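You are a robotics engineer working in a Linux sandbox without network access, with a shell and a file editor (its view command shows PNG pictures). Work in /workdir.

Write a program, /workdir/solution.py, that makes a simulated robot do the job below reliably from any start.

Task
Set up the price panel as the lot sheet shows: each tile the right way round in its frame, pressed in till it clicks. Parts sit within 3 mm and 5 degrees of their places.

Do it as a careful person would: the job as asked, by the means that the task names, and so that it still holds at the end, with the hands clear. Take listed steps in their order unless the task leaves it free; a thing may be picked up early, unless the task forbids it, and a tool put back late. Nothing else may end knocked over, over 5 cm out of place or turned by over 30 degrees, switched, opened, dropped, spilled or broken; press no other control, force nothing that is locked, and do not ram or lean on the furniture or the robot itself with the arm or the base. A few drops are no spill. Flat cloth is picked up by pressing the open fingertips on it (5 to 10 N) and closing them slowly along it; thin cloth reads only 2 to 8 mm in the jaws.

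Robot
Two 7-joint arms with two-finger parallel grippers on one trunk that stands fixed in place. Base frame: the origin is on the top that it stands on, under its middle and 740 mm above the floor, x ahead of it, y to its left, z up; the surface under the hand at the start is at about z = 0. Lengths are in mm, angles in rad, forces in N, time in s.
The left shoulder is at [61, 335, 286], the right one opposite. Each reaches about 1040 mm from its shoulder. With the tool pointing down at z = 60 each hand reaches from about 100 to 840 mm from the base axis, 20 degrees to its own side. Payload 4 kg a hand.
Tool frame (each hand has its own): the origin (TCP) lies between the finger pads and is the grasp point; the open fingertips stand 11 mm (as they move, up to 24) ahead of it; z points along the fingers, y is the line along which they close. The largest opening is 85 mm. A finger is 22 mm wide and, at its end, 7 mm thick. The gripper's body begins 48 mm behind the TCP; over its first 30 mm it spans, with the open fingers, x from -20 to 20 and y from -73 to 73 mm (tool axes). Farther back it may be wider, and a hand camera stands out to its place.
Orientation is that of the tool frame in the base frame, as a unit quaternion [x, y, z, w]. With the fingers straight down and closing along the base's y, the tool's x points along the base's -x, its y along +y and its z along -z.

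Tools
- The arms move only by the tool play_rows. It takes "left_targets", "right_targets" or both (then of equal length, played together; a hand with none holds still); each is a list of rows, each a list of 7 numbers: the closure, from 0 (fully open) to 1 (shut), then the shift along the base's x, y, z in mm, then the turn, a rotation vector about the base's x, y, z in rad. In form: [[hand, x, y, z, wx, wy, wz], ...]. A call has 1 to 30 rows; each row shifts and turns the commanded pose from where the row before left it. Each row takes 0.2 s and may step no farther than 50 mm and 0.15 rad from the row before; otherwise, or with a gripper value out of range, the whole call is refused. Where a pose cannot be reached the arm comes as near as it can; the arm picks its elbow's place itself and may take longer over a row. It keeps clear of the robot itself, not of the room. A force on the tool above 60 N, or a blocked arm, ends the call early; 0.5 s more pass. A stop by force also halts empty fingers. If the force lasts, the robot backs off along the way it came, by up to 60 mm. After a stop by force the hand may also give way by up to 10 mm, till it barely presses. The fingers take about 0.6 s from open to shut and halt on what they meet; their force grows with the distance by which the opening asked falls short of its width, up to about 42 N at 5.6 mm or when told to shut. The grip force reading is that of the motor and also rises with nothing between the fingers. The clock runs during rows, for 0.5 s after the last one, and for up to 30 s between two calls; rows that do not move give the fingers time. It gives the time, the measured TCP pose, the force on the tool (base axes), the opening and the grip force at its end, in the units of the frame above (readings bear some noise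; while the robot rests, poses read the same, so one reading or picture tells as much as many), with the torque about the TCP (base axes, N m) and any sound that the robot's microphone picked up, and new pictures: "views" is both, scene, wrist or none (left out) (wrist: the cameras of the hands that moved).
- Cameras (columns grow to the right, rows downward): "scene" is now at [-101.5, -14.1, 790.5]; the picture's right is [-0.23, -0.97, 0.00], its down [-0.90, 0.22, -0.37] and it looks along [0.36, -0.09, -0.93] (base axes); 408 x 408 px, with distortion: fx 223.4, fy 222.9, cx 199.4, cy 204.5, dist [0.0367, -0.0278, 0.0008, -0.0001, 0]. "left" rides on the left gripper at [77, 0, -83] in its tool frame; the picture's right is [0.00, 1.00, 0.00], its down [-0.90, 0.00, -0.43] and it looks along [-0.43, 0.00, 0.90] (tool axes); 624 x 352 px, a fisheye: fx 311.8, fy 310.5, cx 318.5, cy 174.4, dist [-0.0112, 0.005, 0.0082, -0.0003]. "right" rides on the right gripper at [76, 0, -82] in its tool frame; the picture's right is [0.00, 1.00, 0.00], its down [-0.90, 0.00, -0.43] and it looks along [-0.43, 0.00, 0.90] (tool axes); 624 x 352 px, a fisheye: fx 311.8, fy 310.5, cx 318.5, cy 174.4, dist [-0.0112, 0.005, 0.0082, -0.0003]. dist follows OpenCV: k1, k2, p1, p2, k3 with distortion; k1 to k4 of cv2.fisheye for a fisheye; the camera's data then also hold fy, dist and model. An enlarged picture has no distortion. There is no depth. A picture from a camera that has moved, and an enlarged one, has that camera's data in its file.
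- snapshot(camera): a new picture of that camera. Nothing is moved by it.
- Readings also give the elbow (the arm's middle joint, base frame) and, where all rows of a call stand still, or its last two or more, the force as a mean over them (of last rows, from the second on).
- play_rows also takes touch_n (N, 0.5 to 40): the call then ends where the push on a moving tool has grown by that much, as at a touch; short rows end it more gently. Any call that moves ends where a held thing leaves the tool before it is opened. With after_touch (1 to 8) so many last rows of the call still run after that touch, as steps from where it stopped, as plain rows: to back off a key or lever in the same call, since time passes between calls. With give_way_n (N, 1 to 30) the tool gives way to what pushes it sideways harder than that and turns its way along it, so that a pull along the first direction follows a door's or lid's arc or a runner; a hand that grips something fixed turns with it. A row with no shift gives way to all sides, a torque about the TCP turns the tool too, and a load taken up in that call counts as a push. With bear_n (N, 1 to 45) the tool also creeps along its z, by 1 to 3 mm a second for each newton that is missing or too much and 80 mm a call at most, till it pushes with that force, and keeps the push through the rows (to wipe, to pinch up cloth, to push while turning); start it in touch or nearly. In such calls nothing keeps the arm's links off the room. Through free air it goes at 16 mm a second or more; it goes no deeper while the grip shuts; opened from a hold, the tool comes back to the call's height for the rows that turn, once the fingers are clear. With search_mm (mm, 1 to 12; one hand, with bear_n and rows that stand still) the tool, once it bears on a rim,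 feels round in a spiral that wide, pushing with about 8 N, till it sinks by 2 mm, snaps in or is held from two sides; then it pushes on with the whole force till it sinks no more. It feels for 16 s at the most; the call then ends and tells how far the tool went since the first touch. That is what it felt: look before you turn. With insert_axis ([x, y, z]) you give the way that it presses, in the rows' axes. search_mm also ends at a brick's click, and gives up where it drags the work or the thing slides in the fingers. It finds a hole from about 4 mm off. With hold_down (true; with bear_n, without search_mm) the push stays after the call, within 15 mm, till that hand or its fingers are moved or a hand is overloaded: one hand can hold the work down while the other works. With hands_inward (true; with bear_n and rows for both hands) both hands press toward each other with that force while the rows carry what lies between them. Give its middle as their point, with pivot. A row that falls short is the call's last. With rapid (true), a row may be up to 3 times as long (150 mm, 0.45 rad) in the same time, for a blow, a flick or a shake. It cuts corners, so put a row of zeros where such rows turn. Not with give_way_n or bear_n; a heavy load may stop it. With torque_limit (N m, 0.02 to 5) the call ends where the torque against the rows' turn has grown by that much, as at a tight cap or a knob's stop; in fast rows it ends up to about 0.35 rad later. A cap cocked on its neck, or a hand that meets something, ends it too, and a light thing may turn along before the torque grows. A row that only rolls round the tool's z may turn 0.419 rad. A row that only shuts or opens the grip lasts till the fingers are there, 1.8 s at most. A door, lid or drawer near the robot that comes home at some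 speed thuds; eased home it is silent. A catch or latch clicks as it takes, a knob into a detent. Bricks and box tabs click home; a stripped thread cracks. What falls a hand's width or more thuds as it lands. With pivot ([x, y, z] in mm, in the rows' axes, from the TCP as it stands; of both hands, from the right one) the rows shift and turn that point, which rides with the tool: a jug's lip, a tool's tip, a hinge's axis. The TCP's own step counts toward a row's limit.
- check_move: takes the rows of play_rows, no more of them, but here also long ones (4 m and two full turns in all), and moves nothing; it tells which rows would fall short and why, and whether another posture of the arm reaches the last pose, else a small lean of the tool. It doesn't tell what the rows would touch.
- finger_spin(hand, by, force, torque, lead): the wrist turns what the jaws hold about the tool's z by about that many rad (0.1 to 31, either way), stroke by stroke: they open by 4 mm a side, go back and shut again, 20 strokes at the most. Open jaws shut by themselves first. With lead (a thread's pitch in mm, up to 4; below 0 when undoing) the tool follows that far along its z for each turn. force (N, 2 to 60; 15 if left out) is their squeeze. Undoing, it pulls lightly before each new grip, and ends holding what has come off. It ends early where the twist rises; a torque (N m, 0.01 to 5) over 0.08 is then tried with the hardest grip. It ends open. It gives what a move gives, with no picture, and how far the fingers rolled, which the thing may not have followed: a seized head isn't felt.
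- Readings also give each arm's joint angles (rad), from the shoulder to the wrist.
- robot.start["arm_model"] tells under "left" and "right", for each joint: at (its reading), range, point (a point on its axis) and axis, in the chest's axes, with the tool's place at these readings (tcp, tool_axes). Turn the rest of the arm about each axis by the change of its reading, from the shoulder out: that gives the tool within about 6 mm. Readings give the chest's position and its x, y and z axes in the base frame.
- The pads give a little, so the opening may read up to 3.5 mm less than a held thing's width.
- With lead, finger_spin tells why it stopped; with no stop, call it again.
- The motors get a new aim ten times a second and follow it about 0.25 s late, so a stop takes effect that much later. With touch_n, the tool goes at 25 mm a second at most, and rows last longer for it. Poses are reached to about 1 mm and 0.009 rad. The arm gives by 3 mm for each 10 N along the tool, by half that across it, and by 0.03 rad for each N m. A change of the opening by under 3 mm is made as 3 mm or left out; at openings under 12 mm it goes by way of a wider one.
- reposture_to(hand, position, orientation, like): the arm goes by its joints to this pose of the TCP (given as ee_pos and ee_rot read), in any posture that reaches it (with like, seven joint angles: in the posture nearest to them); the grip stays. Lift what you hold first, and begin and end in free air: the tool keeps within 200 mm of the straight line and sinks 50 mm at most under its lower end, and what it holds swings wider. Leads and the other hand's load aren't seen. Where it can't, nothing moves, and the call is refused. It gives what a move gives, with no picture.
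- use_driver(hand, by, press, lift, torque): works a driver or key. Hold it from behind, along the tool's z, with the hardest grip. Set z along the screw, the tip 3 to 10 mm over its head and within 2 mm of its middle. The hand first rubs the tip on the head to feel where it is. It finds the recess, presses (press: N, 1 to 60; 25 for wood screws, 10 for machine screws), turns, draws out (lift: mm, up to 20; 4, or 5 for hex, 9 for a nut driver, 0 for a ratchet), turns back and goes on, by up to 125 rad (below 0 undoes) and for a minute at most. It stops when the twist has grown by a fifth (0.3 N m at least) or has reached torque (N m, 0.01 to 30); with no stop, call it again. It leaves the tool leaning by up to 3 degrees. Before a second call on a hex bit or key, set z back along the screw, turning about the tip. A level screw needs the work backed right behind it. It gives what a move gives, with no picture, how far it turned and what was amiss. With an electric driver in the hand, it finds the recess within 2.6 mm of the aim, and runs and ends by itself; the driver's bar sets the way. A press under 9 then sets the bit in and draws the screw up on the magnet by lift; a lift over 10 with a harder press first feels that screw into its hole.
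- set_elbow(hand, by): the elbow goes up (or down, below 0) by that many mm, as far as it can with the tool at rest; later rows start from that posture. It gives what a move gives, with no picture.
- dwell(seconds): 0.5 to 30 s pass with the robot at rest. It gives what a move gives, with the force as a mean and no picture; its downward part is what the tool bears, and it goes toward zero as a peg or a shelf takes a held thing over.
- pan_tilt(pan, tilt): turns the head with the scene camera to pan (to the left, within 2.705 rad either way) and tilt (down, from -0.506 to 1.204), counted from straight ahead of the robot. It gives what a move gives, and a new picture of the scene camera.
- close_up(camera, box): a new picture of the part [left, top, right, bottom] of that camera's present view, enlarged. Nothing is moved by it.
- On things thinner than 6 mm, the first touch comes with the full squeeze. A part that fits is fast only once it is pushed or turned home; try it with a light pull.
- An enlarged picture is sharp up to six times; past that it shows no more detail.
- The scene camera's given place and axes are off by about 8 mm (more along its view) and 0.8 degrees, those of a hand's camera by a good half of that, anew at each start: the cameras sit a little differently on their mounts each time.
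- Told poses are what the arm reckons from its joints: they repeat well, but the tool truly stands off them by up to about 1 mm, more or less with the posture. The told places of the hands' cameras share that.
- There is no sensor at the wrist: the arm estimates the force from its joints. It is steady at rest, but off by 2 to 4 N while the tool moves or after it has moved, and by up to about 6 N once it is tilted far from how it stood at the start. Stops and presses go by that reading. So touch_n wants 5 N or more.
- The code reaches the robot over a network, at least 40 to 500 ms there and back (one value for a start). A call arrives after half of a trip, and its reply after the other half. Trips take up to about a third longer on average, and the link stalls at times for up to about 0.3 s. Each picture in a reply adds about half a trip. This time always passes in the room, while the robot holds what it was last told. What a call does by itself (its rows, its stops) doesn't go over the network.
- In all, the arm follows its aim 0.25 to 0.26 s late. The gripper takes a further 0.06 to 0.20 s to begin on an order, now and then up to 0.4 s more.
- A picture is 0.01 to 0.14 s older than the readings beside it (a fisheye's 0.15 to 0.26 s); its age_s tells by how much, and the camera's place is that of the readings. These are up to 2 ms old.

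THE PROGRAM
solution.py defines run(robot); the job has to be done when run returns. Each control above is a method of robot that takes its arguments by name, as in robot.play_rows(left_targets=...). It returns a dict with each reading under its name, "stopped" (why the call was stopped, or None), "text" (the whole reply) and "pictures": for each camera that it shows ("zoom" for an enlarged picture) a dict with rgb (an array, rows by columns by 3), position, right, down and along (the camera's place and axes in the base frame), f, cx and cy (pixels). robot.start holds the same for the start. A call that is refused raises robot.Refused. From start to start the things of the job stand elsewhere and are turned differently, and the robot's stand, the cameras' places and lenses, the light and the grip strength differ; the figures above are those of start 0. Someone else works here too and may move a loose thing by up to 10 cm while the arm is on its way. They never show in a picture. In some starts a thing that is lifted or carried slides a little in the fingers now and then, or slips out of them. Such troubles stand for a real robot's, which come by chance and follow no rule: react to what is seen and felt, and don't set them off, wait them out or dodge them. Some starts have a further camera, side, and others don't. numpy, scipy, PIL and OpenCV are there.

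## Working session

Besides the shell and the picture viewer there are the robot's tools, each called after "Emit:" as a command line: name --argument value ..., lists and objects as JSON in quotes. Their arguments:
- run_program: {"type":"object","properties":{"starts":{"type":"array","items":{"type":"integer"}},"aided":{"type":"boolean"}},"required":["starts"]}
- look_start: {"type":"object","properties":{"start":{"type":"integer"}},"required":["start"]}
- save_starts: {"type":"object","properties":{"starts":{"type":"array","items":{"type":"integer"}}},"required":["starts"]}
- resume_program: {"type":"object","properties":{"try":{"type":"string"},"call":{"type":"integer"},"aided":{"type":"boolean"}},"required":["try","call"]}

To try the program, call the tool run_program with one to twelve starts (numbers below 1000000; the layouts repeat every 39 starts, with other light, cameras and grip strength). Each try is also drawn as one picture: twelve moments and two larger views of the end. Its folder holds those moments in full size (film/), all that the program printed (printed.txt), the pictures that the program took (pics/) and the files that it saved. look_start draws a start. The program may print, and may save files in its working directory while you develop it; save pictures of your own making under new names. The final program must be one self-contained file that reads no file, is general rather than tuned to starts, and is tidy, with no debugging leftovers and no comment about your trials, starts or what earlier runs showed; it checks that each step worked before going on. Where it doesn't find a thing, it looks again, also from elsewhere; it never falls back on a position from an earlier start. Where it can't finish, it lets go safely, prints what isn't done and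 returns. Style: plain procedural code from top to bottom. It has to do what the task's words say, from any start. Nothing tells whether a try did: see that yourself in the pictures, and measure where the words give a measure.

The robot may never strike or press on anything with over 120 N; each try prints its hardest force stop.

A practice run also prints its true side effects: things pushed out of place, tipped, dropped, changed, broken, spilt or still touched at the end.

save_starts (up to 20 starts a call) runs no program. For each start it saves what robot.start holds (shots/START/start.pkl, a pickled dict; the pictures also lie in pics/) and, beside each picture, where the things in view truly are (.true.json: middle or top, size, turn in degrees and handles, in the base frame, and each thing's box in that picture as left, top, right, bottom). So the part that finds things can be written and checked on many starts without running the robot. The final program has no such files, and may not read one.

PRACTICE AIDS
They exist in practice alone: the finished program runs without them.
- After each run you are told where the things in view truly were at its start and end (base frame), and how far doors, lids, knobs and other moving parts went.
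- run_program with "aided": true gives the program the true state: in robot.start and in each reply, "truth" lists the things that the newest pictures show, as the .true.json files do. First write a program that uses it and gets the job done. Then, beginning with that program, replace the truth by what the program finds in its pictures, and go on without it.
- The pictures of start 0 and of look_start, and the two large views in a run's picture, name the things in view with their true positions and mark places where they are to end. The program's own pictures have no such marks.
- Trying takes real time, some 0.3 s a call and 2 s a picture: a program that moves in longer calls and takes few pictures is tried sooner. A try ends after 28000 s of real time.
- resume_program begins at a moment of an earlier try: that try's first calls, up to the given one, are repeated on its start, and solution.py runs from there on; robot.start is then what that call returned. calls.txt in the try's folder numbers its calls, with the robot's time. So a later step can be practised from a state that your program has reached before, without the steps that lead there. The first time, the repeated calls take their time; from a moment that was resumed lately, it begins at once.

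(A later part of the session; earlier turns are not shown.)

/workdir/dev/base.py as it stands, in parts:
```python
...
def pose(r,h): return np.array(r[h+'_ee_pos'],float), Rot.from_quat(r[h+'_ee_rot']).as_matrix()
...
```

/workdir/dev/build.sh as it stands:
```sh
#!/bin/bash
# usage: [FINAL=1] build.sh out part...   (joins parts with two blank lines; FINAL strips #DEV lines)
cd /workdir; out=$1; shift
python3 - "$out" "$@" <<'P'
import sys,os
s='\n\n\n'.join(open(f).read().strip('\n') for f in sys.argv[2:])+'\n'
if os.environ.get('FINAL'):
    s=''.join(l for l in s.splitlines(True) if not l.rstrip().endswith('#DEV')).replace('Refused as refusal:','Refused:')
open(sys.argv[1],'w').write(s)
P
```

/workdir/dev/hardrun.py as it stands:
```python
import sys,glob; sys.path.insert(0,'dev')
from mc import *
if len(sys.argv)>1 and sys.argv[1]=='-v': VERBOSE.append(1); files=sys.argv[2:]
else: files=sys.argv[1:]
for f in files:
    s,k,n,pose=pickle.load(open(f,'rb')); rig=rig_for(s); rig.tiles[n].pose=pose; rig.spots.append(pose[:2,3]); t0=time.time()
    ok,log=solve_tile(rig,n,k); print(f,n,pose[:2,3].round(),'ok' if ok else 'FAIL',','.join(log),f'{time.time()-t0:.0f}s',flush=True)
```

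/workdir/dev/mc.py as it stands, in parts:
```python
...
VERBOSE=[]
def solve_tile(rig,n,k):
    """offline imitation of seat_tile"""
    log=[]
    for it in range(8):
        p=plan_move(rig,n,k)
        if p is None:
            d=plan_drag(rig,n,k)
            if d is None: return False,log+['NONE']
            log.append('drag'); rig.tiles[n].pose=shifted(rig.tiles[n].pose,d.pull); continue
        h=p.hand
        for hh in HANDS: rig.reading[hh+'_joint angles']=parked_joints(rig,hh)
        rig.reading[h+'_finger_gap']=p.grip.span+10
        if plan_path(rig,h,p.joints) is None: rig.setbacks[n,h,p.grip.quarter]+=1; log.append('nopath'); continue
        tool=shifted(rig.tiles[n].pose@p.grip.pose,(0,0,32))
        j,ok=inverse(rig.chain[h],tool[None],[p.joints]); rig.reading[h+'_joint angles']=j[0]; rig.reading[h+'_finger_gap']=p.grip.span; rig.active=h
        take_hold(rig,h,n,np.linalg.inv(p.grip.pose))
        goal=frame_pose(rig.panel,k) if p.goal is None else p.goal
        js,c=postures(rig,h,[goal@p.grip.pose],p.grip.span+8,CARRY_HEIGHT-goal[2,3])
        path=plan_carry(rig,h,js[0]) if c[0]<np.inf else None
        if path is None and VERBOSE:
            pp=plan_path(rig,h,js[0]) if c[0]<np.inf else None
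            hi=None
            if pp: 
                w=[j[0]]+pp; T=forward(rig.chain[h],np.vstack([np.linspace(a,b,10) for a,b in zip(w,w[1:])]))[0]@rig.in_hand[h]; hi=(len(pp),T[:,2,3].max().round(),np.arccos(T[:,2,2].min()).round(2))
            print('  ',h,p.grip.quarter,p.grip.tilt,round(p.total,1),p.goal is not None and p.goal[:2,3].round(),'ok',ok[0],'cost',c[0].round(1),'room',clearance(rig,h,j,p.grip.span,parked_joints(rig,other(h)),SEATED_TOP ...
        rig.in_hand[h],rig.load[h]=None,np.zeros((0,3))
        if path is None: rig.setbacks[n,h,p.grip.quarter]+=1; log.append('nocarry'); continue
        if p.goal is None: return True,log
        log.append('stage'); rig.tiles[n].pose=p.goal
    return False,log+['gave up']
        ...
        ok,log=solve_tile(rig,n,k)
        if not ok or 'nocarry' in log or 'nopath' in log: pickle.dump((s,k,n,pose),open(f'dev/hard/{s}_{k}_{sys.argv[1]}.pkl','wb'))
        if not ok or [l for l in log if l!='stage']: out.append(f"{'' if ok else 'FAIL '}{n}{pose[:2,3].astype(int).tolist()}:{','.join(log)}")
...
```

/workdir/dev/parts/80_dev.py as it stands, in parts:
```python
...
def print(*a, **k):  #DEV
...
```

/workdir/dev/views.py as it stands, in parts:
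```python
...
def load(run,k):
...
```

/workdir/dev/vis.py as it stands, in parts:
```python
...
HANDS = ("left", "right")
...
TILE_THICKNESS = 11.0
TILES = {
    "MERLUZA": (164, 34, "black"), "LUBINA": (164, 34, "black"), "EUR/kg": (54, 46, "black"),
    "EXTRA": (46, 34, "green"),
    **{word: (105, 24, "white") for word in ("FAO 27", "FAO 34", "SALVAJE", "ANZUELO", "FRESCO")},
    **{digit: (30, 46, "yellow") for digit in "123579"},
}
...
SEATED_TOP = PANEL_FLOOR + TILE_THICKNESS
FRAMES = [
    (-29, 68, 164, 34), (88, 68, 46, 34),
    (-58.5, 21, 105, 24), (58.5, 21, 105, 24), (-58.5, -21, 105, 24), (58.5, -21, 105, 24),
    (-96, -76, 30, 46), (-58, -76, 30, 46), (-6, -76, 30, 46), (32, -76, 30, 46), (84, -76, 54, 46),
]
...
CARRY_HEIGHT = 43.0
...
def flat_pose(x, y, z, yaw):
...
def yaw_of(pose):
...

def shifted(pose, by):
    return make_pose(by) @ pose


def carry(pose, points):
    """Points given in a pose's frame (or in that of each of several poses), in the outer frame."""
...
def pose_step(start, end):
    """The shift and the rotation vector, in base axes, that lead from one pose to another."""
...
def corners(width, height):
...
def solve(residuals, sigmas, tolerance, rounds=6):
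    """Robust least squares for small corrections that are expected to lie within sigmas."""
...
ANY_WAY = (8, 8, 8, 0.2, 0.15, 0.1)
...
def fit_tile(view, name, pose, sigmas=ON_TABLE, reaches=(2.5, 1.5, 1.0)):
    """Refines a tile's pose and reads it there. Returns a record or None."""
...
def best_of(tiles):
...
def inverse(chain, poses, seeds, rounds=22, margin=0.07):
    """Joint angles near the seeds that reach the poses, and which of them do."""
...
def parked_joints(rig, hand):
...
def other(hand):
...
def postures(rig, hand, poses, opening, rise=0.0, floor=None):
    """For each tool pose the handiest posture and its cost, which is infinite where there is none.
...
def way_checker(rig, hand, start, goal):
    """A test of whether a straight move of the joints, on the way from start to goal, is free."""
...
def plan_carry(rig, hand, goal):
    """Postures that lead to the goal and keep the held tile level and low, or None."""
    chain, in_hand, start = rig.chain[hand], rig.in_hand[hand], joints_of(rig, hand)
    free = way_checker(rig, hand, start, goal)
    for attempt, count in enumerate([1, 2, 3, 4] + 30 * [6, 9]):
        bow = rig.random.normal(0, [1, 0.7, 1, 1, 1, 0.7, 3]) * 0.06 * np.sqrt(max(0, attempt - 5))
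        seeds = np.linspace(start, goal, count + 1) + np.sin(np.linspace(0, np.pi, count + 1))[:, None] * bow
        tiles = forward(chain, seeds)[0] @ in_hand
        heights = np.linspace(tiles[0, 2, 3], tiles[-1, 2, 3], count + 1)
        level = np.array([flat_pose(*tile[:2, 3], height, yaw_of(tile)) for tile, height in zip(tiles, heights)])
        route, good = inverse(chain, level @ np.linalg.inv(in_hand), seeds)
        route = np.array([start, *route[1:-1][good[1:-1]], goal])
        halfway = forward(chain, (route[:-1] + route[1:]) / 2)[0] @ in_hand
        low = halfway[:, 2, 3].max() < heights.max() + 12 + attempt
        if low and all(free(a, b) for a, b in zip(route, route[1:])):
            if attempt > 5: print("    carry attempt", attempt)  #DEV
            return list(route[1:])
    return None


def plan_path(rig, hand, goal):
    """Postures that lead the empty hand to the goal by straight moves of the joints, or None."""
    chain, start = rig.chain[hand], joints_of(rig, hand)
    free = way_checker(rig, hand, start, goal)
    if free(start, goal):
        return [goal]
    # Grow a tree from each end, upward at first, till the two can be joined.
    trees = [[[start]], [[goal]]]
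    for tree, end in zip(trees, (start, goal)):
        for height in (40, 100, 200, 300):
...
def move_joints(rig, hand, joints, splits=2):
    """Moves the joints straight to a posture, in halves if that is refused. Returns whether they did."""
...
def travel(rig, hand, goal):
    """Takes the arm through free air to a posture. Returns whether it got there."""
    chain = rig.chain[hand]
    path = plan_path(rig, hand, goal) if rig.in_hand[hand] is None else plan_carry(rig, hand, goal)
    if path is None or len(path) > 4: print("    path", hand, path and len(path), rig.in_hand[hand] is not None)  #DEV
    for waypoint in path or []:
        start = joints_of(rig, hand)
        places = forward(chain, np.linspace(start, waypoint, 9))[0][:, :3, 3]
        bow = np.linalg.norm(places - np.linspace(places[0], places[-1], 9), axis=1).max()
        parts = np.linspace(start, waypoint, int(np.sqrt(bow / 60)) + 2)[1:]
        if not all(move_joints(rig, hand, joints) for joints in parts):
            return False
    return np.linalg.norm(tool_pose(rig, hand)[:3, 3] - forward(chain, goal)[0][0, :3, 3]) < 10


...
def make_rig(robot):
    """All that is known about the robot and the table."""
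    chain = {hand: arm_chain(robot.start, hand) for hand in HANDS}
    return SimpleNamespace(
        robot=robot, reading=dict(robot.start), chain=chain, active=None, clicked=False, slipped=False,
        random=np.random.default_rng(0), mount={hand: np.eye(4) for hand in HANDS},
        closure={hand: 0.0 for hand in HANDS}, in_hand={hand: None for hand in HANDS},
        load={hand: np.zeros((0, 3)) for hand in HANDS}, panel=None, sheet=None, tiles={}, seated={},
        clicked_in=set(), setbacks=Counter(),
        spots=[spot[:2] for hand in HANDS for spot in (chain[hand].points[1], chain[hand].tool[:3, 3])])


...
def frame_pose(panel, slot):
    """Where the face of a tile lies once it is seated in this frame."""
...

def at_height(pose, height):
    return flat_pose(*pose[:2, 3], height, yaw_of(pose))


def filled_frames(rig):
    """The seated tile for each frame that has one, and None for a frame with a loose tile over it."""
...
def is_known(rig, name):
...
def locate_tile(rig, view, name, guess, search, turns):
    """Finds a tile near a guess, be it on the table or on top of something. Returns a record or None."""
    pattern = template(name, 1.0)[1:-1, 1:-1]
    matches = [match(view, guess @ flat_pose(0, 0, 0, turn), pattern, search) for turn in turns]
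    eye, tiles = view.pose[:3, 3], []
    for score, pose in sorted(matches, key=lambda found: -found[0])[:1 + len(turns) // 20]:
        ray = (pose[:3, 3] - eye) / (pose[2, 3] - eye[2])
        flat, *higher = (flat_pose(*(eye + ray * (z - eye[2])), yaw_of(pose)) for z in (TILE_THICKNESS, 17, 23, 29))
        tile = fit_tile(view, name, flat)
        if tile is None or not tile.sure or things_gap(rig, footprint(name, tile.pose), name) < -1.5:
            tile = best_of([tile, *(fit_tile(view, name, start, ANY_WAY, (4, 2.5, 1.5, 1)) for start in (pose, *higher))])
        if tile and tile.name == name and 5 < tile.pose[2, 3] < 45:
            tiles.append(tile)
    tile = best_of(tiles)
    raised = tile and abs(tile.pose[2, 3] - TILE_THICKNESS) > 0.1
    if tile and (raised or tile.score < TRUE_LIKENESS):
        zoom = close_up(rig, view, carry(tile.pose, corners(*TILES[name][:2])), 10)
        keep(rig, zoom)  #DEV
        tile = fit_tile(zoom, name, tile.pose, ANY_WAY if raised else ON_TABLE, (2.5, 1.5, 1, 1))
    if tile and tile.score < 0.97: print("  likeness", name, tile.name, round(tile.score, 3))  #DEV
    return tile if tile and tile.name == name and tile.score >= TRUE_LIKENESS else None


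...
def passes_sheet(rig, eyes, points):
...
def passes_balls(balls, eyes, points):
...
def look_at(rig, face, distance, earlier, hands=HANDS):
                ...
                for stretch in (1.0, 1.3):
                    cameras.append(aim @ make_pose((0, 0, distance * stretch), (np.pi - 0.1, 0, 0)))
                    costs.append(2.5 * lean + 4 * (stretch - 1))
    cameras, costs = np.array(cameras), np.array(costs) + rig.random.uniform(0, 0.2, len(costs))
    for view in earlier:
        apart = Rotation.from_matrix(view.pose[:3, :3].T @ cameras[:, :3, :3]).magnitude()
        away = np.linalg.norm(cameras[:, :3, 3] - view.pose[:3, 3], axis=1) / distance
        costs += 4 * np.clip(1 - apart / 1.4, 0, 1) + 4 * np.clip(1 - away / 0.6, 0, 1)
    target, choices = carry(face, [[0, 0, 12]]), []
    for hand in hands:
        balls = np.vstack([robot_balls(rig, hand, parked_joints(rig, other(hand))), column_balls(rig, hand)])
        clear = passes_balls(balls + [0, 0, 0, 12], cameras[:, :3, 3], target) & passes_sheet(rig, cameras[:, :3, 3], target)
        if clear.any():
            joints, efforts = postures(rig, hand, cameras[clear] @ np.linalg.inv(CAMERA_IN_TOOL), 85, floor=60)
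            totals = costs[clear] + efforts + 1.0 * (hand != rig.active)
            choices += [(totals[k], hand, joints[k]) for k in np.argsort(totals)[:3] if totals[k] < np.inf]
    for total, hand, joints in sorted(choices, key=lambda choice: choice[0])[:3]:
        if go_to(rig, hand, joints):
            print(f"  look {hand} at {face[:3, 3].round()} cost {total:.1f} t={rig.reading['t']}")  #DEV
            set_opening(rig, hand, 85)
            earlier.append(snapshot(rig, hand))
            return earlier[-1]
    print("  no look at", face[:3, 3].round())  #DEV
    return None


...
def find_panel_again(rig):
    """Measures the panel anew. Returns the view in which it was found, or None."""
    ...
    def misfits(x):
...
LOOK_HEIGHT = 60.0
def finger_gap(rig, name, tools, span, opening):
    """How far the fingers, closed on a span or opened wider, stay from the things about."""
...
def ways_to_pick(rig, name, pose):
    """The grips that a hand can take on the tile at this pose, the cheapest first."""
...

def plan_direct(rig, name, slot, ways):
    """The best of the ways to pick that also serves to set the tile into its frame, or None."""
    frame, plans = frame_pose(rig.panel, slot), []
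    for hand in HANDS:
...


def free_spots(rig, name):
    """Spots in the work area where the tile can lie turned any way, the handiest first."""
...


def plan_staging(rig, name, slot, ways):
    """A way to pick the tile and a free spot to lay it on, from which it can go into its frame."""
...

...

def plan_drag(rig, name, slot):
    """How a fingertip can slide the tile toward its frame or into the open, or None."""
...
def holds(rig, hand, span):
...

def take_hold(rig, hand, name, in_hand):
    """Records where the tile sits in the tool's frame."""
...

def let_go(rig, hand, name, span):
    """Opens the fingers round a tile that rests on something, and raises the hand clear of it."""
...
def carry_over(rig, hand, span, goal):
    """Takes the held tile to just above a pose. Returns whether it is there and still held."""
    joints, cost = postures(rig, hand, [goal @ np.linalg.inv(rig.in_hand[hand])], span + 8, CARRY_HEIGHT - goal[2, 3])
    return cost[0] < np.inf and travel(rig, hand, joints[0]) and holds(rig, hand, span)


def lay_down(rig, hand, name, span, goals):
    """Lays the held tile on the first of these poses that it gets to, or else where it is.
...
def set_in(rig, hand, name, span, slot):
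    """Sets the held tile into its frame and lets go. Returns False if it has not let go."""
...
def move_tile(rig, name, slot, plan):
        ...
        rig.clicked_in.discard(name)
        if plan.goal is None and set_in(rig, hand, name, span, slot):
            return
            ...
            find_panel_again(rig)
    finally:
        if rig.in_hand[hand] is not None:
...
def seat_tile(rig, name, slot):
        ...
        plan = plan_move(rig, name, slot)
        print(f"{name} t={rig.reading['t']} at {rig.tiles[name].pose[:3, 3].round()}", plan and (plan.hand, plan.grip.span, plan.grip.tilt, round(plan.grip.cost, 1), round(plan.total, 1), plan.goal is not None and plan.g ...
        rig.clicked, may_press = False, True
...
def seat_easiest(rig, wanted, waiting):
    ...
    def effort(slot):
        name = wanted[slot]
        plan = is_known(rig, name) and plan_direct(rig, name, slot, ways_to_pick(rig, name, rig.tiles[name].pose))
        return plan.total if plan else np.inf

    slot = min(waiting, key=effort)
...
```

```bash
cd /workdir && python3 - <<'P'
p='dev/parts/50_plan.py'
s=open(p).read()
old=s[s.index('def plan_direct('):s.index('def free_spots(')]
new='''def direct_plans(rig, name, slot, ways):
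    """Of the ways to pick that also serve to set the tile into its frame, the best for each hand and turn."""
    frame, plans = frame_pose(rig.panel, slot), []
    for hand in HANDS:
        for quarter in range(4):
            options = [way for way in ways if way.hand == hand and way.grip.quarter == quarter
                       and -0.3 < way.grip.tilt < 0.8]
            if not options:
                continue
            span, tools = options[0].grip.span, frame @ np.array([way.grip.pose for way in options])
            joints, costs = postures(rig, hand, tools, span + 8, CARRY_HEIGHT - SEATED_TOP)
            costs += [way.cost + way.grip.cost / 2 + 0.15 * np.abs(end - way.joints).max()
                      for way, end in zip(options, joints)]
            costs[finger_gap(rig, name, shifted(tools, (0, 0, 1.5)), span, span + 8) <= 2] = np.inf
            if costs.min() < np.inf:
                plans.append(SimpleNamespace(**vars(options[costs.argmin()]), goal=frame, direct=True, total=costs.min()))
    return sorted(plans, key=lambda plan: plan.total)


'''
s=s.replace(old,new)
old=s[s.index('def plan_staging('):s.index('def plan_drag(')]
new='''def staging_plans(rig, name, slot, ways):
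    """Ways to pick the tile, each with a free spot to lay it on from which it can go into its frame."""
    tried, plans = [], []
    for spot in free_spots(rig, name) if ways else []:
        if any(np.linalg.norm(spot - earlier) < 80 for earlier in tried):
            continue
        tried.append(spot)
        goals = np.array([flat_pose(*spot[:2], TILE_THICKNESS, yaw) for yaw in np.arange(12) * np.pi / 6])
        options = []
        for way in [way for hand in HANDS for way in [way for way in ways if way.hand == hand][:2]]:
            joints, costs = postures(rig, way.hand, goals @ way.grip.pose, way.grip.span + 10, LOOK_HEIGHT)
            options += zip(way.cost + costs + 0.25 * np.abs(joints - way.joints).max(1), goals, [way] * 12)
        cost, goal, way = min(options, key=lambda option: option[0])
        onward = cost < np.inf and direct_plans(rig, name, slot, ways_to_pick(rig, name, goal))
        if onward:
            plans.append(SimpleNamespace(**vars(way), goal=goal, direct=False, total=cost + onward[0].total))
        if len(tried) == 6:
            break
    return plans


def take_hold(rig, hand, name, in_hand):
    """Records where the tile sits in the tool's frame."""
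    rig.in_hand[hand] = in_hand
    rig.load[hand] = carry(in_hand, corners(*TILES[name][:2]) - [0, 0, TILE_THICKNESS])


def posture_over(rig, hand, span, goal):
    """The posture that holds the tile just above a pose, or None."""
    tool = goal @ np.linalg.inv(rig.in_hand[hand])
    joints, costs = postures(rig, hand, [tool], span + 8, CARRY_HEIGHT - goal[2, 3])
    return joints[0] if costs[0] < np.inf else None


def stays_low(rig, name, plan):
    """Whether the plan will let the tile be carried level and low, so that it comes to no harm if it slips."""
    hand, lifted = plan.hand, rig.tiles[name].pose.copy()
    lifted[2, 3] = CARRY_HEIGHT
    reading = {hand + "_joint angles": inverse(rig.chain[hand], (lifted @ plan.grip.pose)[None], [plan.joints])[0][0],
               other(hand) + "_joint angles": parked_joints(rig, other(hand)), hand + "_finger_gap": plan.grip.span}
    then = SimpleNamespace(**{**vars(rig), "reading": reading, "in_hand": {}, "load": {}})
    take_hold(then, hand, name, np.linalg.inv(plan.grip.pose))
    goal = posture_over(then, hand, plan.grip.span, plan.goal)
    return goal is not None and plan_carry(then, hand, goal) is not None


def plan_move(rig, name, slot):
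    """How to take the tile to its frame, or to a handier spot first, or None."""
    ways = ways_to_pick(rig, name, rig.tiles[name].pose)
    plans = direct_plans(rig, name, slot, ways)
    if plans and plans[0].total < 8 and stays_low(rig, name, plans[0]):
        return plans[0]
    plans = sorted(plans + staging_plans(rig, name, slot, ways), key=lambda plan: plan.total)
    return next((plan for plan in plans if stays_low(rig, name, plan)), plans[0] if plans else None)


'''
s=s.replace(old,new)
open(p,'w').write(s)

p='dev/parts/60_job.py'
s=open(p).read()
old=s[s.index('def take_hold('):s.index('def let_go(')]
s=s.replace(old,'')
s=s.replace('''    joints, cost = postures(rig, hand, [goal @ np.linalg.inv(rig.in_hand[hand])], span + 8, CARRY_HEIGHT - goal[2, 3])
    return cost[0] < np.inf and travel(rig, hand, joints[0]) and holds(rig, hand, span)
''','''    joints = posture_over(rig, hand, span, goal)
    return joints is not None and travel(rig, hand, joints) and holds(rig, hand, span)
''')
old=s[s.index('        if plan.goal is None and set_in('):s.index('    finally:')]
new='''        if plan.direct and set_in(rig, hand, name, span, slot):
            return
        goals = ([] if plan.direct else [plan.goal]) + ([origin] if may_go_back else [])
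        goals += [flat_pose(x, y, TILE_THICKNESS, yaw_of(origin)) for x, y, _ in free_spots(rig, name)[:3]]
        if lay_down(rig, hand, name, span, goals) is not plan.goal:
            rig.setbacks[name, hand, plan.grip.quarter] += 1
        if plan.direct and is_known(rig, name):
            find_panel_again(rig)
'''
s=s.replace(old,new)
s=s.replace("plan.goal is not None and plan.goal[:2, 3].round()","not plan.direct and plan.goal[:2, 3].round()")
s=s.replace('''        plan = is_known(rig, name) and plan_direct(rig, name, slot, ways_to_pick(rig, name, rig.tiles[name].pose))
        return plan.total if plan else np.inf
''','''        plans = is_known(rig, name) and direct_plans(rig, name, slot, ways_to_pick(rig, name, rig.tiles[name].pose))
        return plans[0].total if plans else np.inf
''')
open(p,'w').write(s)

p='dev/parts/30_arms.py'
s=open(p).read()
old='''    path = plan_path(rig, hand, goal) if rig.in_hand[hand] is None else plan_carry(rig, hand, goal)
'''
new='''    path = None if rig.in_hand[hand] is None else plan_carry(rig, hand, goal)
    if path is None and rig.in_hand[hand] is not None: print("    high carry")  #DEV
    path = path or plan_path(rig, hand, goal)
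'''
assert old in s
s=s.replace(old,new).replace('"""Postures that lead the empty hand to the goal by straight moves of the joints, or None."""','"""Postures that lead to the goal by straight moves of the joints, or None."""')
open(p,'w').write(s)

s=open('dev/mc.py').read()
s=s.replace("goal=frame_pose(rig.panel,k) if p.goal is None else p.goal","goal=p.goal").replace("if p.goal is None: return True,log","if p.direct: return True,log").replace("p.goal is not None and p.goal","not p.direct and p.goal")
s=s.replace("        if path is None and VERBOSE:","        if path is None and c[0]<np.inf: log.append('high'); path=plan_path(rig,h,js[0])\n        if path is None and VERBOSE:")
s=s.replace("'nocarry' in log or","'nocarry' in log or 'high' in log or")
open('dev/mc.py','w').write(s)
s=open('dev/tplan.py').read()
s=s.replace("p.goal is not None","not p.direct").replace("p.goal is None","p.direct")
open('dev/tplan.py','w').write(s)
P
sed -i 's/|drag"/|drag|high carry"/' dev/odd.sh
dev/build.sh dev/vis.py dev/parts/[0-9]*; sed -i '/^import builtins/,+3d' dev/vis.py
export OMP_NUM_THREADS=1 OPENBLAS_NUM_THREADS=1; F=(dev/hard/*); (timeout 550 python dev/hardrun.py ${F[@]:0:19} > /tmp/h0.txt 2>&1 & timeout 550 python dev/hardrun.py ${F[@]:19} > /tmp/h1.txt 2>&1; wait); cat /tmp/h0.txt /tmp/h1.txt | cut -c10-150
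```

```text
0_7_5.pkl 2 [  80. -504.] ok stage 4s
0_7_8.pkl 2 [ 202. -513.] ok stage 3s
10_1_3.pkl EXTRA [ 150. -336.] ok high,stage 3s
10_1_7.pkl EXTRA [ 242. -287.] ok high 1s
10_2_4.pkl FAO 27 [1042.   21.] FAIL NONE 0s
10_2_6.pkl FAO 27 [1040.  -54.] FAIL NONE 0s
10_2_7.pkl FAO 27 [1040.   11.] FAIL NONE 0s
17_2_3.pkl FAO 27 [135. 447.] ok high 4s
19_2_8.pkl FAO 27 [873. -57.] ok drag,stage 3s
1_2_1.pkl FAO 27 [1039.  -22.] ok drag,stage 2s
1_2_2.pkl FAO 27 [1044.   -7.] ok stage 1s
1_2_5.pkl FAO 27 [1024.  -48.] ok stage 1s
20_2_0.pkl FAO 27 [1023.   14.] ok stage 2s
20_2_1.pkl FAO 27 [1042.   85.] ok drag 2s
20_2_8.pkl FAO 27 [998.  78.] ok  2s
21_7_2.pkl 2 [  49. -419.] ok stage 3s
22_7_2.pkl 2 [  12. -544.] ok stage 2s
22_7_3.pkl 2 [ -55. -537.] ok stage 3s
22_7_8.pkl 2 [ -13. -561.] ok stage 3s
27_7_0.pkl 2 [ -42. -293.] ok nopath 16s
27_7_1.pkl 2 [-202. -324.] ok nopath,stage,high 25s
27_7_2.pkl 2 [ -91. -269.] ok high,stage 5s
27_7_4.pkl 2 [-214. -296.] FAIL stage,stage,stage,stage,stage,stage,stage,stage,gave up 39s
27_7_5.pkl 2 [-202. -295.] ok stage,stage,stage 25s
27_7_6.pkl 2 [-112. -193.] ok  4s
27_7_7.pkl 2 [-174. -184.] ok high 4s
27_7_8.pkl 2 [-169. -218.] ok stage,high 10s
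2_2_2.pkl FAO 27 [1001.   34.] ok high,stage 2s
2_4_3.pkl ANZUELO [831.  20.] ok drag,high,stage 2s
4_4_4.pkl ANZUELO [ 871. -149.] ok stage 1s
6_9_7.pkl 5 [ -26. -314.] ok high,stage 4s
6_9_8.pkl 5 [ -28. -246.] ok  2s
7_1_1.pkl EXTRA [ 503. -427.] ok stage 3s
7_1_6.pkl EXTRA [ 487. -474.] ok stage 3s
7_1_8.pkl EXTRA [ 505. -446.] ok stage 3s
7_9_0.pkl 5 [ 141. -420.] ok stage 3s
7_9_6.pkl 5 [ 183. -402.] ok stage 3s
9_9_4.pkl 5 [ -42. -289.] ok high 2s
```

```bash
cd /workdir && python3 - <<'P'
p='dev/parts/30_arms.py'
s=open(p).read()
s=s.replace('''    free = way_checker(rig, hand, start, goal)
    for attempt, count in enumerate([1, 2, 3, 4] + 30 * [6, 9]):
        bow = rig.random.normal(''','''    free, random = way_checker(rig, hand, start, goal), np.random.default_rng(0)
    for attempt, count in enumerate([1, 2, 3, 4] + 40 * [6, 9]):
        bow = random.normal(''')
s=s.replace("clicked_in=set(), setbacks=Counter(),","clicked_in=set(), setbacks=Counter(), detours=Counter(),")
open(p,'w').write(s)
p='dev/parts/50_plan.py'
s=open(p).read()
s=s.replace('''            plans.append(SimpleNamespace(**vars(way), goal=goal, direct=False, total=cost + onward[0].total))
''','''            total = cost + onward[0].total + 4 * rig.detours[name]
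            plans.append(SimpleNamespace(**vars(way), goal=goal, direct=False, total=total))
''')
s=s.replace('''    return next((plan for plan in plans if stays_low(rig, name, plan)), plans[0] if plans else None)
''','''    low = (plan for plan in plans if plan.total < plans[0].total + 8 and stays_low(rig, name, plan))
    return next(low, plans[0] if plans else None)
''')
open(p,'w').write(s)
p='dev/parts/60_job.py'
s=open(p).read()
s=s.replace('''        goals = ([] if plan.direct else [plan.goal])''','''        rig.detours[name] += 1
        goals = ([] if plan.direct else [plan.goal])''')
open(p,'w').write(s)
s=open('dev/mc.py').read()
s=s.replace("log.append('stage');","log.append('stage'); rig.detours[n]+=1;")
open('dev/mc.py','w').write(s)
P
dev/build.sh dev/vis.py dev/parts/[0-9]*; sed -i '/^import builtins/,+3d' dev/vis.py
export OMP_NUM_THREADS=1 OPENBLAS_NUM_THREADS=1; F=(dev/hard/*); (timeout 550 python dev/hardrun.py ${F[@]:0:22} > /tmp/h0.txt 2>&1 & timeout 550 python dev/hardrun.py ${F[@]:22} > /tmp/h1.txt 2>&1; wait); cat /tmp/h0.txt /tmp/h1.txt | cut -c10-150 | grep -v -E "ok (stage)? [0-9]+s"
mkdir -p dev/hard_old; mv dev/hard/* dev/hard_old/
(for k in 11 12 13; do timeout 150 python dev/mc.py $k $(seq 0 38); done > /tmp/mc0.txt 2>&1 &  for k in 14 15 16; do timeout 150 python dev/mc.py $k $(seq 0 38); done > /tmp/mc1.txt 2>&1; wait); cat /tmp/mc0.txt /tmp/mc1.txt | awk -F'|' '{s+=$2} END{print s, "cases"}'; cat /tmp/mc0.txt /tmp/mc1.txt | grep -E "FAIL|nocarry|nopath|high|Error" | sort -n | cut -c1-200
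```

```text
10_2_4.pkl FAO 27 [1042.   21.] FAIL NONE 0s
10_2_6.pkl FAO 27 [1040.  -54.] FAIL NONE 0s
10_2_7.pkl FAO 27 [1040.   11.] FAIL NONE 0s
17_2_3.pkl FAO 27 [135. 447.] ok high,nocarry,high 10s
19_2_8.pkl FAO 27 [873. -57.] ok drag,stage 3s
1_2_1.pkl FAO 27 [1039.  -22.] ok drag,stage 2s
20_2_1.pkl FAO 27 [1042.   85.] ok drag 3s
27_7_0.pkl 2 [ -42. -293.] ok nopath,stage 17s
27_7_1.pkl 2 [-202. -324.] ok nopath 25s
2_2_2.pkl FAO 27 [1001.   34.] ok high,stage 3s
2_4_3.pkl ANZUELO [831.  20.] ok drag,high,stage 3s
6_9_7.pkl 5 [ -26. -314.] ok high 7s
1823 cases
2 | 11 | 8s | FAO 27[1045, -49]:drag,drag,high | ANZUELO[868, -113]:drag,stage
5 | 9 | 29s | 2[-58, 89]:nopath,nopath,high
6 | 7 | 8s | 5[-28, -284]:high
10 | 11 | 10s | FAIL FAO 27[1037, 21]:NONE
```

```bash
cd /workdir; sed -i 's/^DROPS = .*/DROPS = []  #DEV/' dev/parts/80_dev.py; FINAL=1 dev/build.sh /tmp/final.py dev/parts/[0-9]*; (python -m pyflakes /tmp/final.py || true) 2>&1 | head; awk 'length>120{print FILENAME": "FNR": "length}' /tmp/final.py; grep -c "" /tmp/final.py; awk 'length>112{c++} END{print c}' /tmp/final.py; grep -n -B3 -A3 "^# The print on each" /tmp/final.py | cut -c1-120; python - <<'P'
import ast,sys
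src=open('/tmp/final.py').read(); t=ast.parse(src)
names=[n.id for n in ast.walk(t) if isinstance(n,ast.Name) and isinstance(n.ctx,ast.Load)]
for n in t.body:
    if isinstance(n,ast.FunctionDef):
        if n.name not in names and n.name!='run': print('unused fn',n.name)
        st={x.id for x in ast.walk(n) if isinstance(x,ast.Name) and isinstance(x.ctx,ast.Store)}|{a.arg for a in n.args.args}
        ld={x.id for x in ast.walk(n) if isinstance(x,ast.Name) and isinstance(x.ctx,ast.Load)}
        if st-ld-{'_'}: print(n.name,st-ld-{'_'})
    elif isinstance(n,ast.Assign):
        for x in n.targets:
            if isinstance(x,ast.Name) and x.id not in names: print('unused',x.id)
import builtins
defined={n.name for n in ast.walk(t) if isinstance(n,ast.FunctionDef)}|{x.id for x in ast.walk(t) if isinstance(x,ast.Name) and isinstance(x.ctx,ast.Store)}|{a.arg for a in ast.walk(t) if isinstance(a,ast.arg)}|set(dir(builtins))|{'base64','Counter','lru_cache','SimpleNamespace','cv2','np','ndimage','Rotation','fault'}
print('undefined',set(names)-defined)
P
```

```text
python3.13: No module named pyflakes
/tmp/final.py: 958: 122
/tmp/final.py: 1034: 125
/tmp/final.py: 1279: 122
1939
15
1676-
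1677-
1678-
1679:# The print on each kind of tile and on the panel: PNG masks of the whole face.
1680-PRINTS = {
1681-    "MERLUZA": (
1682-        "iVBORw0KGgoAAAANSUhEUgAAAewAAABmAgMAAAB0GEr5AAAADFBMVEUAAABVVVWqqqr////Bf2LRAAAEjUlEQVR4"
locate_tile {'score'}
look_at {'total'}
press_home {'name'}
undefined set()
```

```bash
cd /workdir && awk 'length>112{print FNR": "$0}' /tmp/final.py; sed -n '/^# -* handling a tile/,/^# The print on each/p' /tmp/final.py
```

```text
485:         search = int(np.clip(max(max(extent) - max(width, height), min(extent) - min(width, height)) / 2 + 7, 7, 45))
734:         level = np.array([flat_pose(*tile[:2, 3], height, yaw_of(tile)) for tile, height in zip(tiles, heights)])
798:         return splits > 0 and all(move_joints(rig, hand, part, splits - 1) for part in ((start + joints) / 2, joints))
897:     loose = carry(np.linalg.inv(rig.panel), np.reshape([tile.pose[:3, 3] for tile in rig.tiles.values()], (-1, 3)))
898:     covered = [slot for slot, frame in enumerate(FRAMES) if (np.abs(loose[:, :2] - frame[:2]) < frame[2:]).all(1).any()]
955:         flat, *higher = (flat_pose(*(eye + ray * (z - eye[2])), yaw_of(pose)) for z in (TILE_THICKNESS, 17, 23, 29))
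958:             tile = best_of([tile, *(fit_tile(view, name, start, ANY_WAY, (4, 2.5, 1.5, 1)) for start in (pose, *higher))])
1034:         clear = passes_balls(balls + [0, 0, 0, 12], cameras[:, :3, 3], target) & passes_sheet(rig, cameras[:, :3, 3], target)
1118:     x, _ = solve(lambda x: np.concatenate(misfits(x)), (6, 6, 12, 0.012, 0.012, 0.012, 20, 20, 0.1, 0.3), 0.1, 10)
1279:                 plans.append(SimpleNamespace(**vars(options[costs.argmin()]), goal=frame, direct=True, total=costs.min()))
1336:     reading = {hand + "_joint angles": inverse(rig.chain[hand], (lifted @ plan.grip.pose)[None], [plan.joints])[0][0],
1337:                other(hand) + "_joint angles": parked_joints(rig, other(hand)), hand + "_finger_gap": plan.grip.span}
1376:                 plans.append(SimpleNamespace(hand=hand, joints=joints[costs.argmin()], pull=pull, cost=costs.min()))
1607:         plans = is_known(rig, name) and direct_plans(rig, name, slot, ways_to_pick(rig, name, rig.tiles[name].pose))
1625:             if tile and tile.sure and tile.name == name and np.linalg.norm(pose_step(frame, tile.pose)[0]) < 2.5:
# ---------------------------------------------------------------- handling a tile

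def lose_track(rig, name, pose):
    """Marks a tile as having to be looked for again, round this pose."""
    rig.tiles[name] = SimpleNamespace(name=name, pose=pose, sure=None)


def holds(rig, hand, span):
    return not rig.slipped and span - 5 < gap_of(rig, hand) < span + 2


def let_go(rig, hand, name, span):
    """Opens the fingers round a tile that rests on something, and raises the hand clear of it."""
    pose = tool_pose(rig, hand) @ rig.in_hand[hand]
    if holds(rig, hand, span):
        rig.tiles[name] = SimpleNamespace(name=name, pose=pose, sure=True)
        set_opening(rig, hand, span + 8)
    else:
        print(f"{name} has slipped out of the fingers")
        lose_track(rig, name, pose)
    rig.in_hand[hand], rig.load[hand] = None, np.zeros((0, 3))
    lift(rig, hand, 24)


def pick_up(rig, name, plan):
    """Looks at the tile from close by, grips it and lifts it. Returns whether the hand holds it."""
    hand, grip, expected = plan.hand, plan.grip, rig.tiles[name].pose
    if not go_to(rig, hand, plan.joints):
        rig.setbacks[name, hand, grip.quarter] += 1
        return False
    set_opening(rig, hand, grip.span + 10)
    view = snapshot(rig, hand)
    note_tiles(rig, view)
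    tile = locate_tile(rig, view, name, expected, 14, (-0.1, 0, 0.1))
    if tile is None or not tile.sure:
        lose_track(rig, name, rig.tiles[name].pose if name in rig.tiles else expected)
        return False
    note_tile(rig, tile)
    shift, turn = pose_step(expected, tile.pose)
    tool = tile.pose @ grip.pose
    if (np.linalg.norm(shift) > 8 or np.linalg.norm(turn) > 0.12
            or finger_gap(rig, name, tool[None], grip.span, grip.span + 10)[0] < -1.5):
        return False
    reached = settle(rig, hand, shifted(tool, (0, 0, 12)))
    if reached:
        glide(rig, hand, tool, 4.0, touch_n=10)
        reached = tool_pose(rig, hand)[2, 3] < tool[2, 3] + 2
    if reached:
        rig.slipped = False
        set_opening(rig, hand, 0)
    if not reached or not holds(rig, hand, grip.span):
        set_opening(rig, hand, grip.span + 10)
        lift(rig, hand, LOOK_HEIGHT)
        rig.setbacks[name, hand, grip.quarter] += 0.5
        lose_track(rig, name, tile.pose)
        return False
    take_hold(rig, hand, name, np.linalg.inv(tool_pose(rig, hand)) @ tile.pose)
    lift(rig, hand, max(20, CARRY_HEIGHT - tile.pose[2, 3]))
    if not holds(rig, hand, grip.span):
        let_go(rig, hand, name, grip.span)
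    return rig.in_hand[hand] is not None


def carry_over(rig, hand, span, goal):
    """Takes the held tile to just above a pose. Returns whether it is there and still held."""
    joints = posture_over(rig, hand, span, goal)
    return joints is not None and travel(rig, hand, joints) and holds(rig, hand, span)


def lay_down(rig, hand, name, span, goals):
    """Lays the held tile on the first of these poses that it gets to, or else where it is.

    Returns that pose or None.
    """
    goal = next((goal for goal in goals if holds(rig, hand, span) and carry_over(rig, hand, span, goal)), None)
    if holds(rig, hand, span):
        touch_down(rig, hand, (tool_pose(rig, hand) @ rig.in_hand[hand])[2, 3] - TILE_THICKNESS + 1.5)
    let_go(rig, hand, name, span)
    pose = rig.tiles[name].pose
    if goal is not None and is_known(rig, name) and pose[2, 3] < TILE_THICKNESS + 4:
        rig.tiles[name].pose = at_height(pose, TILE_THICKNESS)
    else:
        lose_track(rig, name, pose)
    lift(rig, hand, 20)
    return goal


def measure_held(rig, view, name):
    """Measures how the tile sits in the fingers now. Returns whether it could."""
    tool = tool_pose(rig, view.hand)
    guess = tool @ rig.in_hand[view.hand]
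    zoom = close_up(rig, view, carry(guess, corners(*TILES[name][:2])), 12)
    fits = []
    for pitch in (0, 0.1, -0.1, 0.2, -0.2, 0.35, -0.35):
        start = match(zoom, guess @ make_pose(turn=(0, pitch, 0)), template(name), 12)[1]
        pose, agree = fit_pose(zoom, start, print_edges(name), (3, 3, 3, 0.02, 0.1, 0.03))
        fits.append((agree.mean(), pose))
        if agree.mean() > 0.8:
            break
    share, pose = max(fits, key=lambda fit: fit[0])
    if share > 0.45:
        take_hold(rig, view.hand, name, np.linalg.inv(tool) @ pose)
    return share > 0.45


def set_in(rig, hand, name, span, slot):
    """Sets the held tile into its frame and lets go. Returns False if it has not let go."""
    for _ in range(3):
        if not carry_over(rig, hand, span, frame_pose(rig.panel, slot)):
            return False
        view = snapshot(rig, hand)
        if not measure_held(rig, view, name):
            return False
        panel = find_panel(view, rig.panel, NEARLY_ON_TABLE, {**filled_frames(rig), slot: None})
        if not note_panel(rig, panel):
            return False
        frame = at_height(frame_pose(panel, slot), frame_pose(panel, slot)[2, 3])
        shift, turn = pose_step(tool_pose(rig, hand) @ rig.in_hand[hand], frame)
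        if np.linalg.norm(shift[:2]) > 6 or np.linalg.norm(turn) > 0.1:
            continue
        if not settle(rig, hand, shifted(frame, (0, 0, 7)) @ np.linalg.inv(rig.in_hand[hand]), 0.4):
            return False
        touch_down(rig, hand, 12)
        proud = (tool_pose(rig, hand) @ rig.in_hand[hand])[2, 3] - frame[2, 3]
        if proud < 5 or not holds(rig, hand, span):
            let_go(rig, hand, name, span)
            return True
        lift(rig, hand, CARRY_HEIGHT - SEATED_TOP)
    return False


def lies_in_frame(rig, name, slot):
    shift, turn = pose_step(frame_pose(rig.panel, slot), rig.tiles[name].pose)
    return np.linalg.norm(shift[:2]) < 2.5 and shift[2] < 5 and abs(turn[2]) < 0.06


def press_home(rig, name, slot):
    """Presses the tile with the closed fingertips. Returns whether it clicked in."""
    x, y, _ = frame_pose(rig.panel, slot)[:3, 3]
    choices = []
    for hand in HANDS:
        yaws = yaw_of(tool_pose(rig, hand) @ HAND_DOWN) + np.arange(12) * np.pi / 6
        tools = [flat_pose(x, y, SEATED_TOP + tip_length(0), yaw) @ HAND_DOWN for yaw in yaws]
        joints, costs = postures(rig, hand, tools, 0, 16)
        choices.append((costs.min() + 2 * (hand != rig.active), hand, joints[costs.argmin()]))
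    cost, hand, joints = min(choices, key=lambda choice: choice[0])
    set_opening(rig, hand, 0)
    if cost == np.inf or not go_to(rig, hand, joints):
        return False
    if touch_down(rig, hand, 25) and tool_pose(rig, hand)[2, 3] - tip_length(0) < SEATED_TOP + 6:
        for force in (30, 45):
            if not rig.clicked:
                play(rig, hand, [np.zeros(6)] * 9, bear_n=force)
        if not rig.clicked:
            play(rig, hand, [(0, 0, -0.6, 0, 0, 0)] * 5 + [np.zeros(6)] * 2)
    lift(rig, hand, 35)
    return rig.clicked


def drag(rig, name, slot):
    """Slides a tile that no grip fits to a handier place, with the closed fingertips on its face."""
    pose, plan = rig.tiles[name].pose, plan_drag(rig, name, slot)
    if plan and go_to(rig, plan.hand, plan.joints):
        set_opening(rig, plan.hand, 0)
        # A leaning hand is soft, so it may bear on the tile without a touch being felt.
        if touch_down(rig, plan.hand, 32):
            lift(rig, plan.hand, -2)
        glide(rig, plan.hand, shifted(tool_pose(rig, plan.hand), plan.pull), 6.0)
        lift(rig, plan.hand, 50)
        pose = shifted(pose, plan.pull)
    lose_track(rig, name, pose)


def move_tile(rig, name, slot, plan):
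    """Picks the tile up and lets go of it in its frame, on a handier spot, or else back on the table."""
    origin, hand, span = rig.tiles[name].pose, plan.hand, plan.grip.span
    may_go_back = origin[2, 3] < TILE_THICKNESS + 2 or lies_in_frame(rig, name, slot)
    try:
        if not pick_up(rig, name, plan):
            return
        rig.clicked_in.discard(name)
        if plan.direct and set_in(rig, hand, name, span, slot):
            return
        rig.detours[name] += 1
        goals = ([] if plan.direct else [plan.goal]) + ([origin] if may_go_back else [])
        goals += [flat_pose(x, y, TILE_THICKNESS, yaw_of(origin)) for x, y, _ in free_spots(rig, name)[:3]]
        if lay_down(rig, hand, name, span, goals) is not plan.goal:
            rig.setbacks[name, hand, plan.grip.quarter] += 1
        if plan.direct and is_known(rig, name):
            find_panel_again(rig)
    finally:
        if rig.in_hand[hand] is not None:
            lay_down(rig, hand, name, span, [])


def seat_tile(rig, name, slot):
    """Works on one tile till it has clicked into its frame. Returns whether it has."""
    rig.clicked, may_press = name in rig.clicked_in, True
    for _ in range(10):
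        if not is_known(rig, name):
            find_tile_again(rig, name)
            if not is_known(rig, name):
                return False
        if lies_in_frame(rig, name, slot) and may_press:
            if press_home(rig, name, slot):
                del rig.tiles[name]
                rig.seated[slot] = name
                rig.clicked_in.add(name)
                return True
            may_press = False
            lose_track(rig, name, rig.tiles[name].pose)
            continue
        plan = plan_move(rig, name, slot)
        rig.clicked, may_press = False, True
        if plan is None:
            drag(rig, name, slot)
        else:
            move_tile(rig, name, slot, plan)
    return False


# ---------------------------------------------------------------- the job

def seat_easiest(rig, wanted, waiting):
    """Strikes the frame whose tile is the handiest off the waiting list, and seats that tile."""
    def effort(slot):
        name = wanted[slot]
        plans = is_known(rig, name) and direct_plans(rig, name, slot, ways_to_pick(rig, name, rig.tiles[name].pose))
        return plans[0].total if plans else np.inf

    slot = min(waiting, key=effort)
    waiting.remove(slot)
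    seat_tile(rig, wanted[slot], slot)


def check_panel(rig):
    """Looks whether each tile that was pressed in sits in its frame, and strikes off the others."""
    doubtful, earlier = dict(rig.seated), []
    for _ in range(3):
        view = doubtful and look_at(rig, rig.panel, 300, earlier)
        if not view or not sees_panel(rig, view):
            continue
        for slot, name in list(doubtful.items()):
            frame = frame_pose(rig.panel, slot)
            tile = fit_tile(view, name, frame)
            if tile and tile.sure and tile.name == name and np.linalg.norm(pose_step(frame, tile.pose)[0]) < 2.5:
                del doubtful[slot]
    for slot, name in doubtful.items():
        del rig.seated[slot]
        lose_track(rig, name, frame_pose(rig.panel, slot))


def survey(rig):
    """Finds the panel, the sheet and the tiles. Returns the tile that is wanted in each frame."""
    if not find_panel_and_sheet(rig):
        print("The panel or the lot sheet was not found.")
        return {}
    views = []
    for hand in HANDS:
        taken = calibrate(rig, hand)
        if taken is None:
            print(f"The {hand} camera could not be calibrated on the panel.")
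            return {}
        views += taken
    wanted = read_sheet(rig)
    print("The sheet shows:", ", ".join(wanted[slot] for slot in sorted(wanted)))
    search_table(rig, wanted.values(), views)
    return wanted


def guarded(rig, step, *details):
    """Runs a step of the job. If it breaks off, a hand that is low is raised and None is returned."""
    try:
        return step(rig, *details)
    except (rig.robot.Refused, ArithmeticError, LookupError, ValueError, cv2.error) as fault:
        print(f"A step broke off: {fault!r}")
    for hand in HANDS:
        if tool_pose(rig, hand)[2, 3] < 70:
            lift(rig, hand, 50)
    return None


def run(robot):
    rig = make_rig(robot)
    wanted = guarded(rig, survey) or {}
    for _ in range(3):
        waiting = [slot for slot in wanted if slot not in rig.seated]
        if not waiting:
            break
        for _ in range(len(waiting)):
            guarded(rig, seat_easiest, wanted, waiting)
        guarded(rig, check_panel)
    undone = [f"{wanted[slot]} is not in its frame" if slot in wanted else f"frame {slot + 1} is not filled"
              for slot in range(len(FRAMES)) if slot not in rig.seated]
    print("Not done: " + "; ".join(undone) if undone else "All tiles are pressed into their frames.")




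# The print on each kind of tile and on the panel: PNG masks of the whole face.
```

```bash
cd /workdir && python3 - <<'P'
def edit(p,*pairs):
    p='dev/parts/'+p; s=open(p).read()
    for a,b in pairs:
        assert s.count(a)==1,(p,a,s.count(a))
        s=s.replace(a,b)
    open(p,'w').write(s)
edit('20_vision.py',
('''        search = int(np.clip(max(max(extent) - max(width, height), min(extent) - min(width, height)) / 2 + 7, 7, 45))
''','''        excess = (np.sort(extent) - np.sort([width, height])).max()
        search = int(np.clip(excess / 2 + 7, 7, 45))
'''))
edit('30_arms.py',
('''        level = np.array([flat_pose(*tile[:2, 3], height, yaw_of(tile)) for tile, height in zip(tiles, heights)])
''','''        level = np.array([at_height(tile, height) for tile, height in zip(tiles, heights)])
'''),
('''        return splits > 0 and all(move_joints(rig, hand, part, splits - 1) for part in ((start + joints) / 2, joints))
''','''        halves = (start + joints) / 2, joints
        return splits > 0 and all(move_joints(rig, hand, half, splits - 1) for half in halves)
'''))
edit('10_geom.py',
('''def shifted(pose, by):''','''def at_height(pose, height):
    return flat_pose(*pose[:2, 3], height, yaw_of(pose))


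def shifted(pose, by):'''))
edit('40_look.py',
('''def at_height(pose, height):
    return flat_pose(*pose[:2, 3], height, yaw_of(pose))


''',''),
('''    loose = carry(np.linalg.inv(rig.panel), np.reshape([tile.pose[:3, 3] for tile in rig.tiles.values()], (-1, 3)))
    covered = [slot for slot, frame in enumerate(FRAMES) if (np.abs(loose[:, :2] - frame[:2]) < frame[2:]).all(1).any()]
''','''    middles = np.reshape([tile.pose[:3, 3] for tile in rig.tiles.values()], (-1, 3))
    loose = carry(np.linalg.inv(rig.panel), middles)[:, :2]
    covered = [slot for slot, frame in enumerate(FRAMES) if (np.abs(loose - frame[:2]) < frame[2:]).all(1).any()]
'''),
('''    for score, pose in sorted(matches, key=lambda found: -found[0])[:1 + len(turns) // 20]:''','''    for _, pose in sorted(matches, key=lambda found: -found[0])[:1 + len(turns) // 20]:'''),
('''        flat, *higher = (flat_pose(*(eye + ray * (z - eye[2])), yaw_of(pose)) for z in (TILE_THICKNESS, 17, 23, 29))
''','''        flat, *higher = (flat_pose(*(eye + ray * (height - eye[2])), yaw_of(pose))
                         for height in (TILE_THICKNESS, 17, 23, 29))
'''),
('''            tile = best_of([tile, *(fit_tile(view, name, start, ANY_WAY, (4, 2.5, 1.5, 1)) for start in (pose, *higher))])
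''','''            fits = [fit_tile(view, name, start, ANY_WAY, (4, 2.5, 1.5, 1)) for start in (pose, *higher)]
            tile = best_of([tile, *fits])
'''),
('''    target, choices = carry(face, [[0, 0, 12]]), []
''','''    eyes, target, choices = cameras[:, :3, 3], carry(face, [[0, 0, 12]]), []
'''),
('''        clear = passes_balls(balls + [0, 0, 0, 12], cameras[:, :3, 3], target) & passes_sheet(rig, cameras[:, :3, 3], target)
''','''        clear = passes_balls(balls + [0, 0, 0, 12], eyes, target) & passes_sheet(rig, eyes, target)
'''),
('''    for total, hand, joints in sorted(choices''','''    for _, hand, joints in sorted(choices'''),
('cost {total:.1f}','cost {_:.1f}'),
('''    x, _ = solve(lambda x: np.concatenate(misfits(x)), (6, 6, 12, 0.012, 0.012, 0.012, 20, 20, 0.1, 0.3), 0.1, 10)
''','''    sigmas = (6, 6, 12, 0.012, 0.012, 0.012, 20, 20, 0.1, 0.3)
    x, _ = solve(lambda x: np.concatenate(misfits(x)), sigmas, 0.1, 10)
'''))
edit('50_plan.py',
('''            if costs.min() < np.inf:
                plans.append(SimpleNamespace(**vars(options[costs.argmin()]), goal=frame, direct=True, total=costs.min()))
''','''            best = costs.argmin()
            if costs[best] < np.inf:
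                plans.append(SimpleNamespace(**vars(options[best]), goal=frame, direct=True, total=costs[best]))
'''),
('''    reading = {hand + "_joint angles": inverse(rig.chain[hand], (lifted @ plan.grip.pose)[None], [plan.joints])[0][0],
               other(hand) + "_joint angles": parked_joints(rig, other(hand)), hand + "_finger_gap": plan.grip.span}
''','''    joints, _ = inverse(rig.chain[hand], (lifted @ plan.grip.pose)[None], [plan.joints])
    reading = {hand + "_joint angles": joints[0], hand + "_finger_gap": plan.grip.span,
               other(hand) + "_joint angles": parked_joints(rig, other(hand))}
'''),
('''            if costs.min() < np.inf:
                plans.append(SimpleNamespace(hand=hand, joints=joints[costs.argmin()], pull=pull, cost=costs.min()))
''','''            best = costs.argmin()
            if costs[best] < np.inf:
                plans.append(SimpleNamespace(hand=hand, joints=joints[best], pull=pull, cost=costs[best]))
'''))
edit('60_job.py',
('def press_home(rig, name, slot):\n    """Presses the tile with','def press_home(rig, slot):\n    """Presses the tile in a frame with'),
('if press_home(rig, name, slot):','if press_home(rig, slot):'),
('''        plans = is_known(rig, name) and direct_plans(rig, name, slot, ways_to_pick(rig, name, rig.tiles[name].pose))
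''','''        ways = ways_to_pick(rig, name, rig.tiles[name].pose) if is_known(rig, name) else []
        plans = direct_plans(rig, name, slot, ways)
'''),
('''            if tile and tile.sure and tile.name == name and np.linalg.norm(pose_step(frame, tile.pose)[0]) < 2.5:
''','''            if tile and tile.sure and tile.name == name and np.linalg.norm((tile.pose - frame)[:3, 3]) < 2.5:
'''))
s=open('dev/build.sh').read()
s=s.replace("open(sys.argv[1],'w')","    import re; s=re.sub(r'\\n{4,}','\\n\\n\\n',s)\nopen(sys.argv[1],'w')")
open('dev/build.sh','w').write(s)
P
FINAL=1 dev/build.sh /tmp/final.py dev/parts/[0-9]* && awk 'length>115{print FNR": "$0}' /tmp/final.py; python -c "import ast;ast.parse(open('/tmp/final.py').read())"; dev/build.sh solution.py dev/parts/[0-9]*; dev/build.sh dev/vis.py dev/parts/[0-9]*; sed -i '/^import builtins/,+3d' dev/vis.py; python dev/tplan.py 0 19 27 | cut -c1-200
```

```text
0 4s EUR/kg[386, -385]:l0.25=2.2 5[42, -220]:l-0.25>[372, 17]=4.6 1[287, -438]:r-0.25=3.3 2[134, -575]:r-0.25=3.3
19 2s ANZUELO[786, -178]:r0.5=4.2 FAO 27[908, -12]:NONE(0)
    carry attempt 9
    carry attempt 10
    carry attempt 19
27 3s EUR/kg[121, -160]:l-0.25=3.2 EXTRA[149, -241]:l-0.25=1.7 5[-69, 137]:r0.25=2.8 2[-133, -269]:l-0.25=4.2
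```

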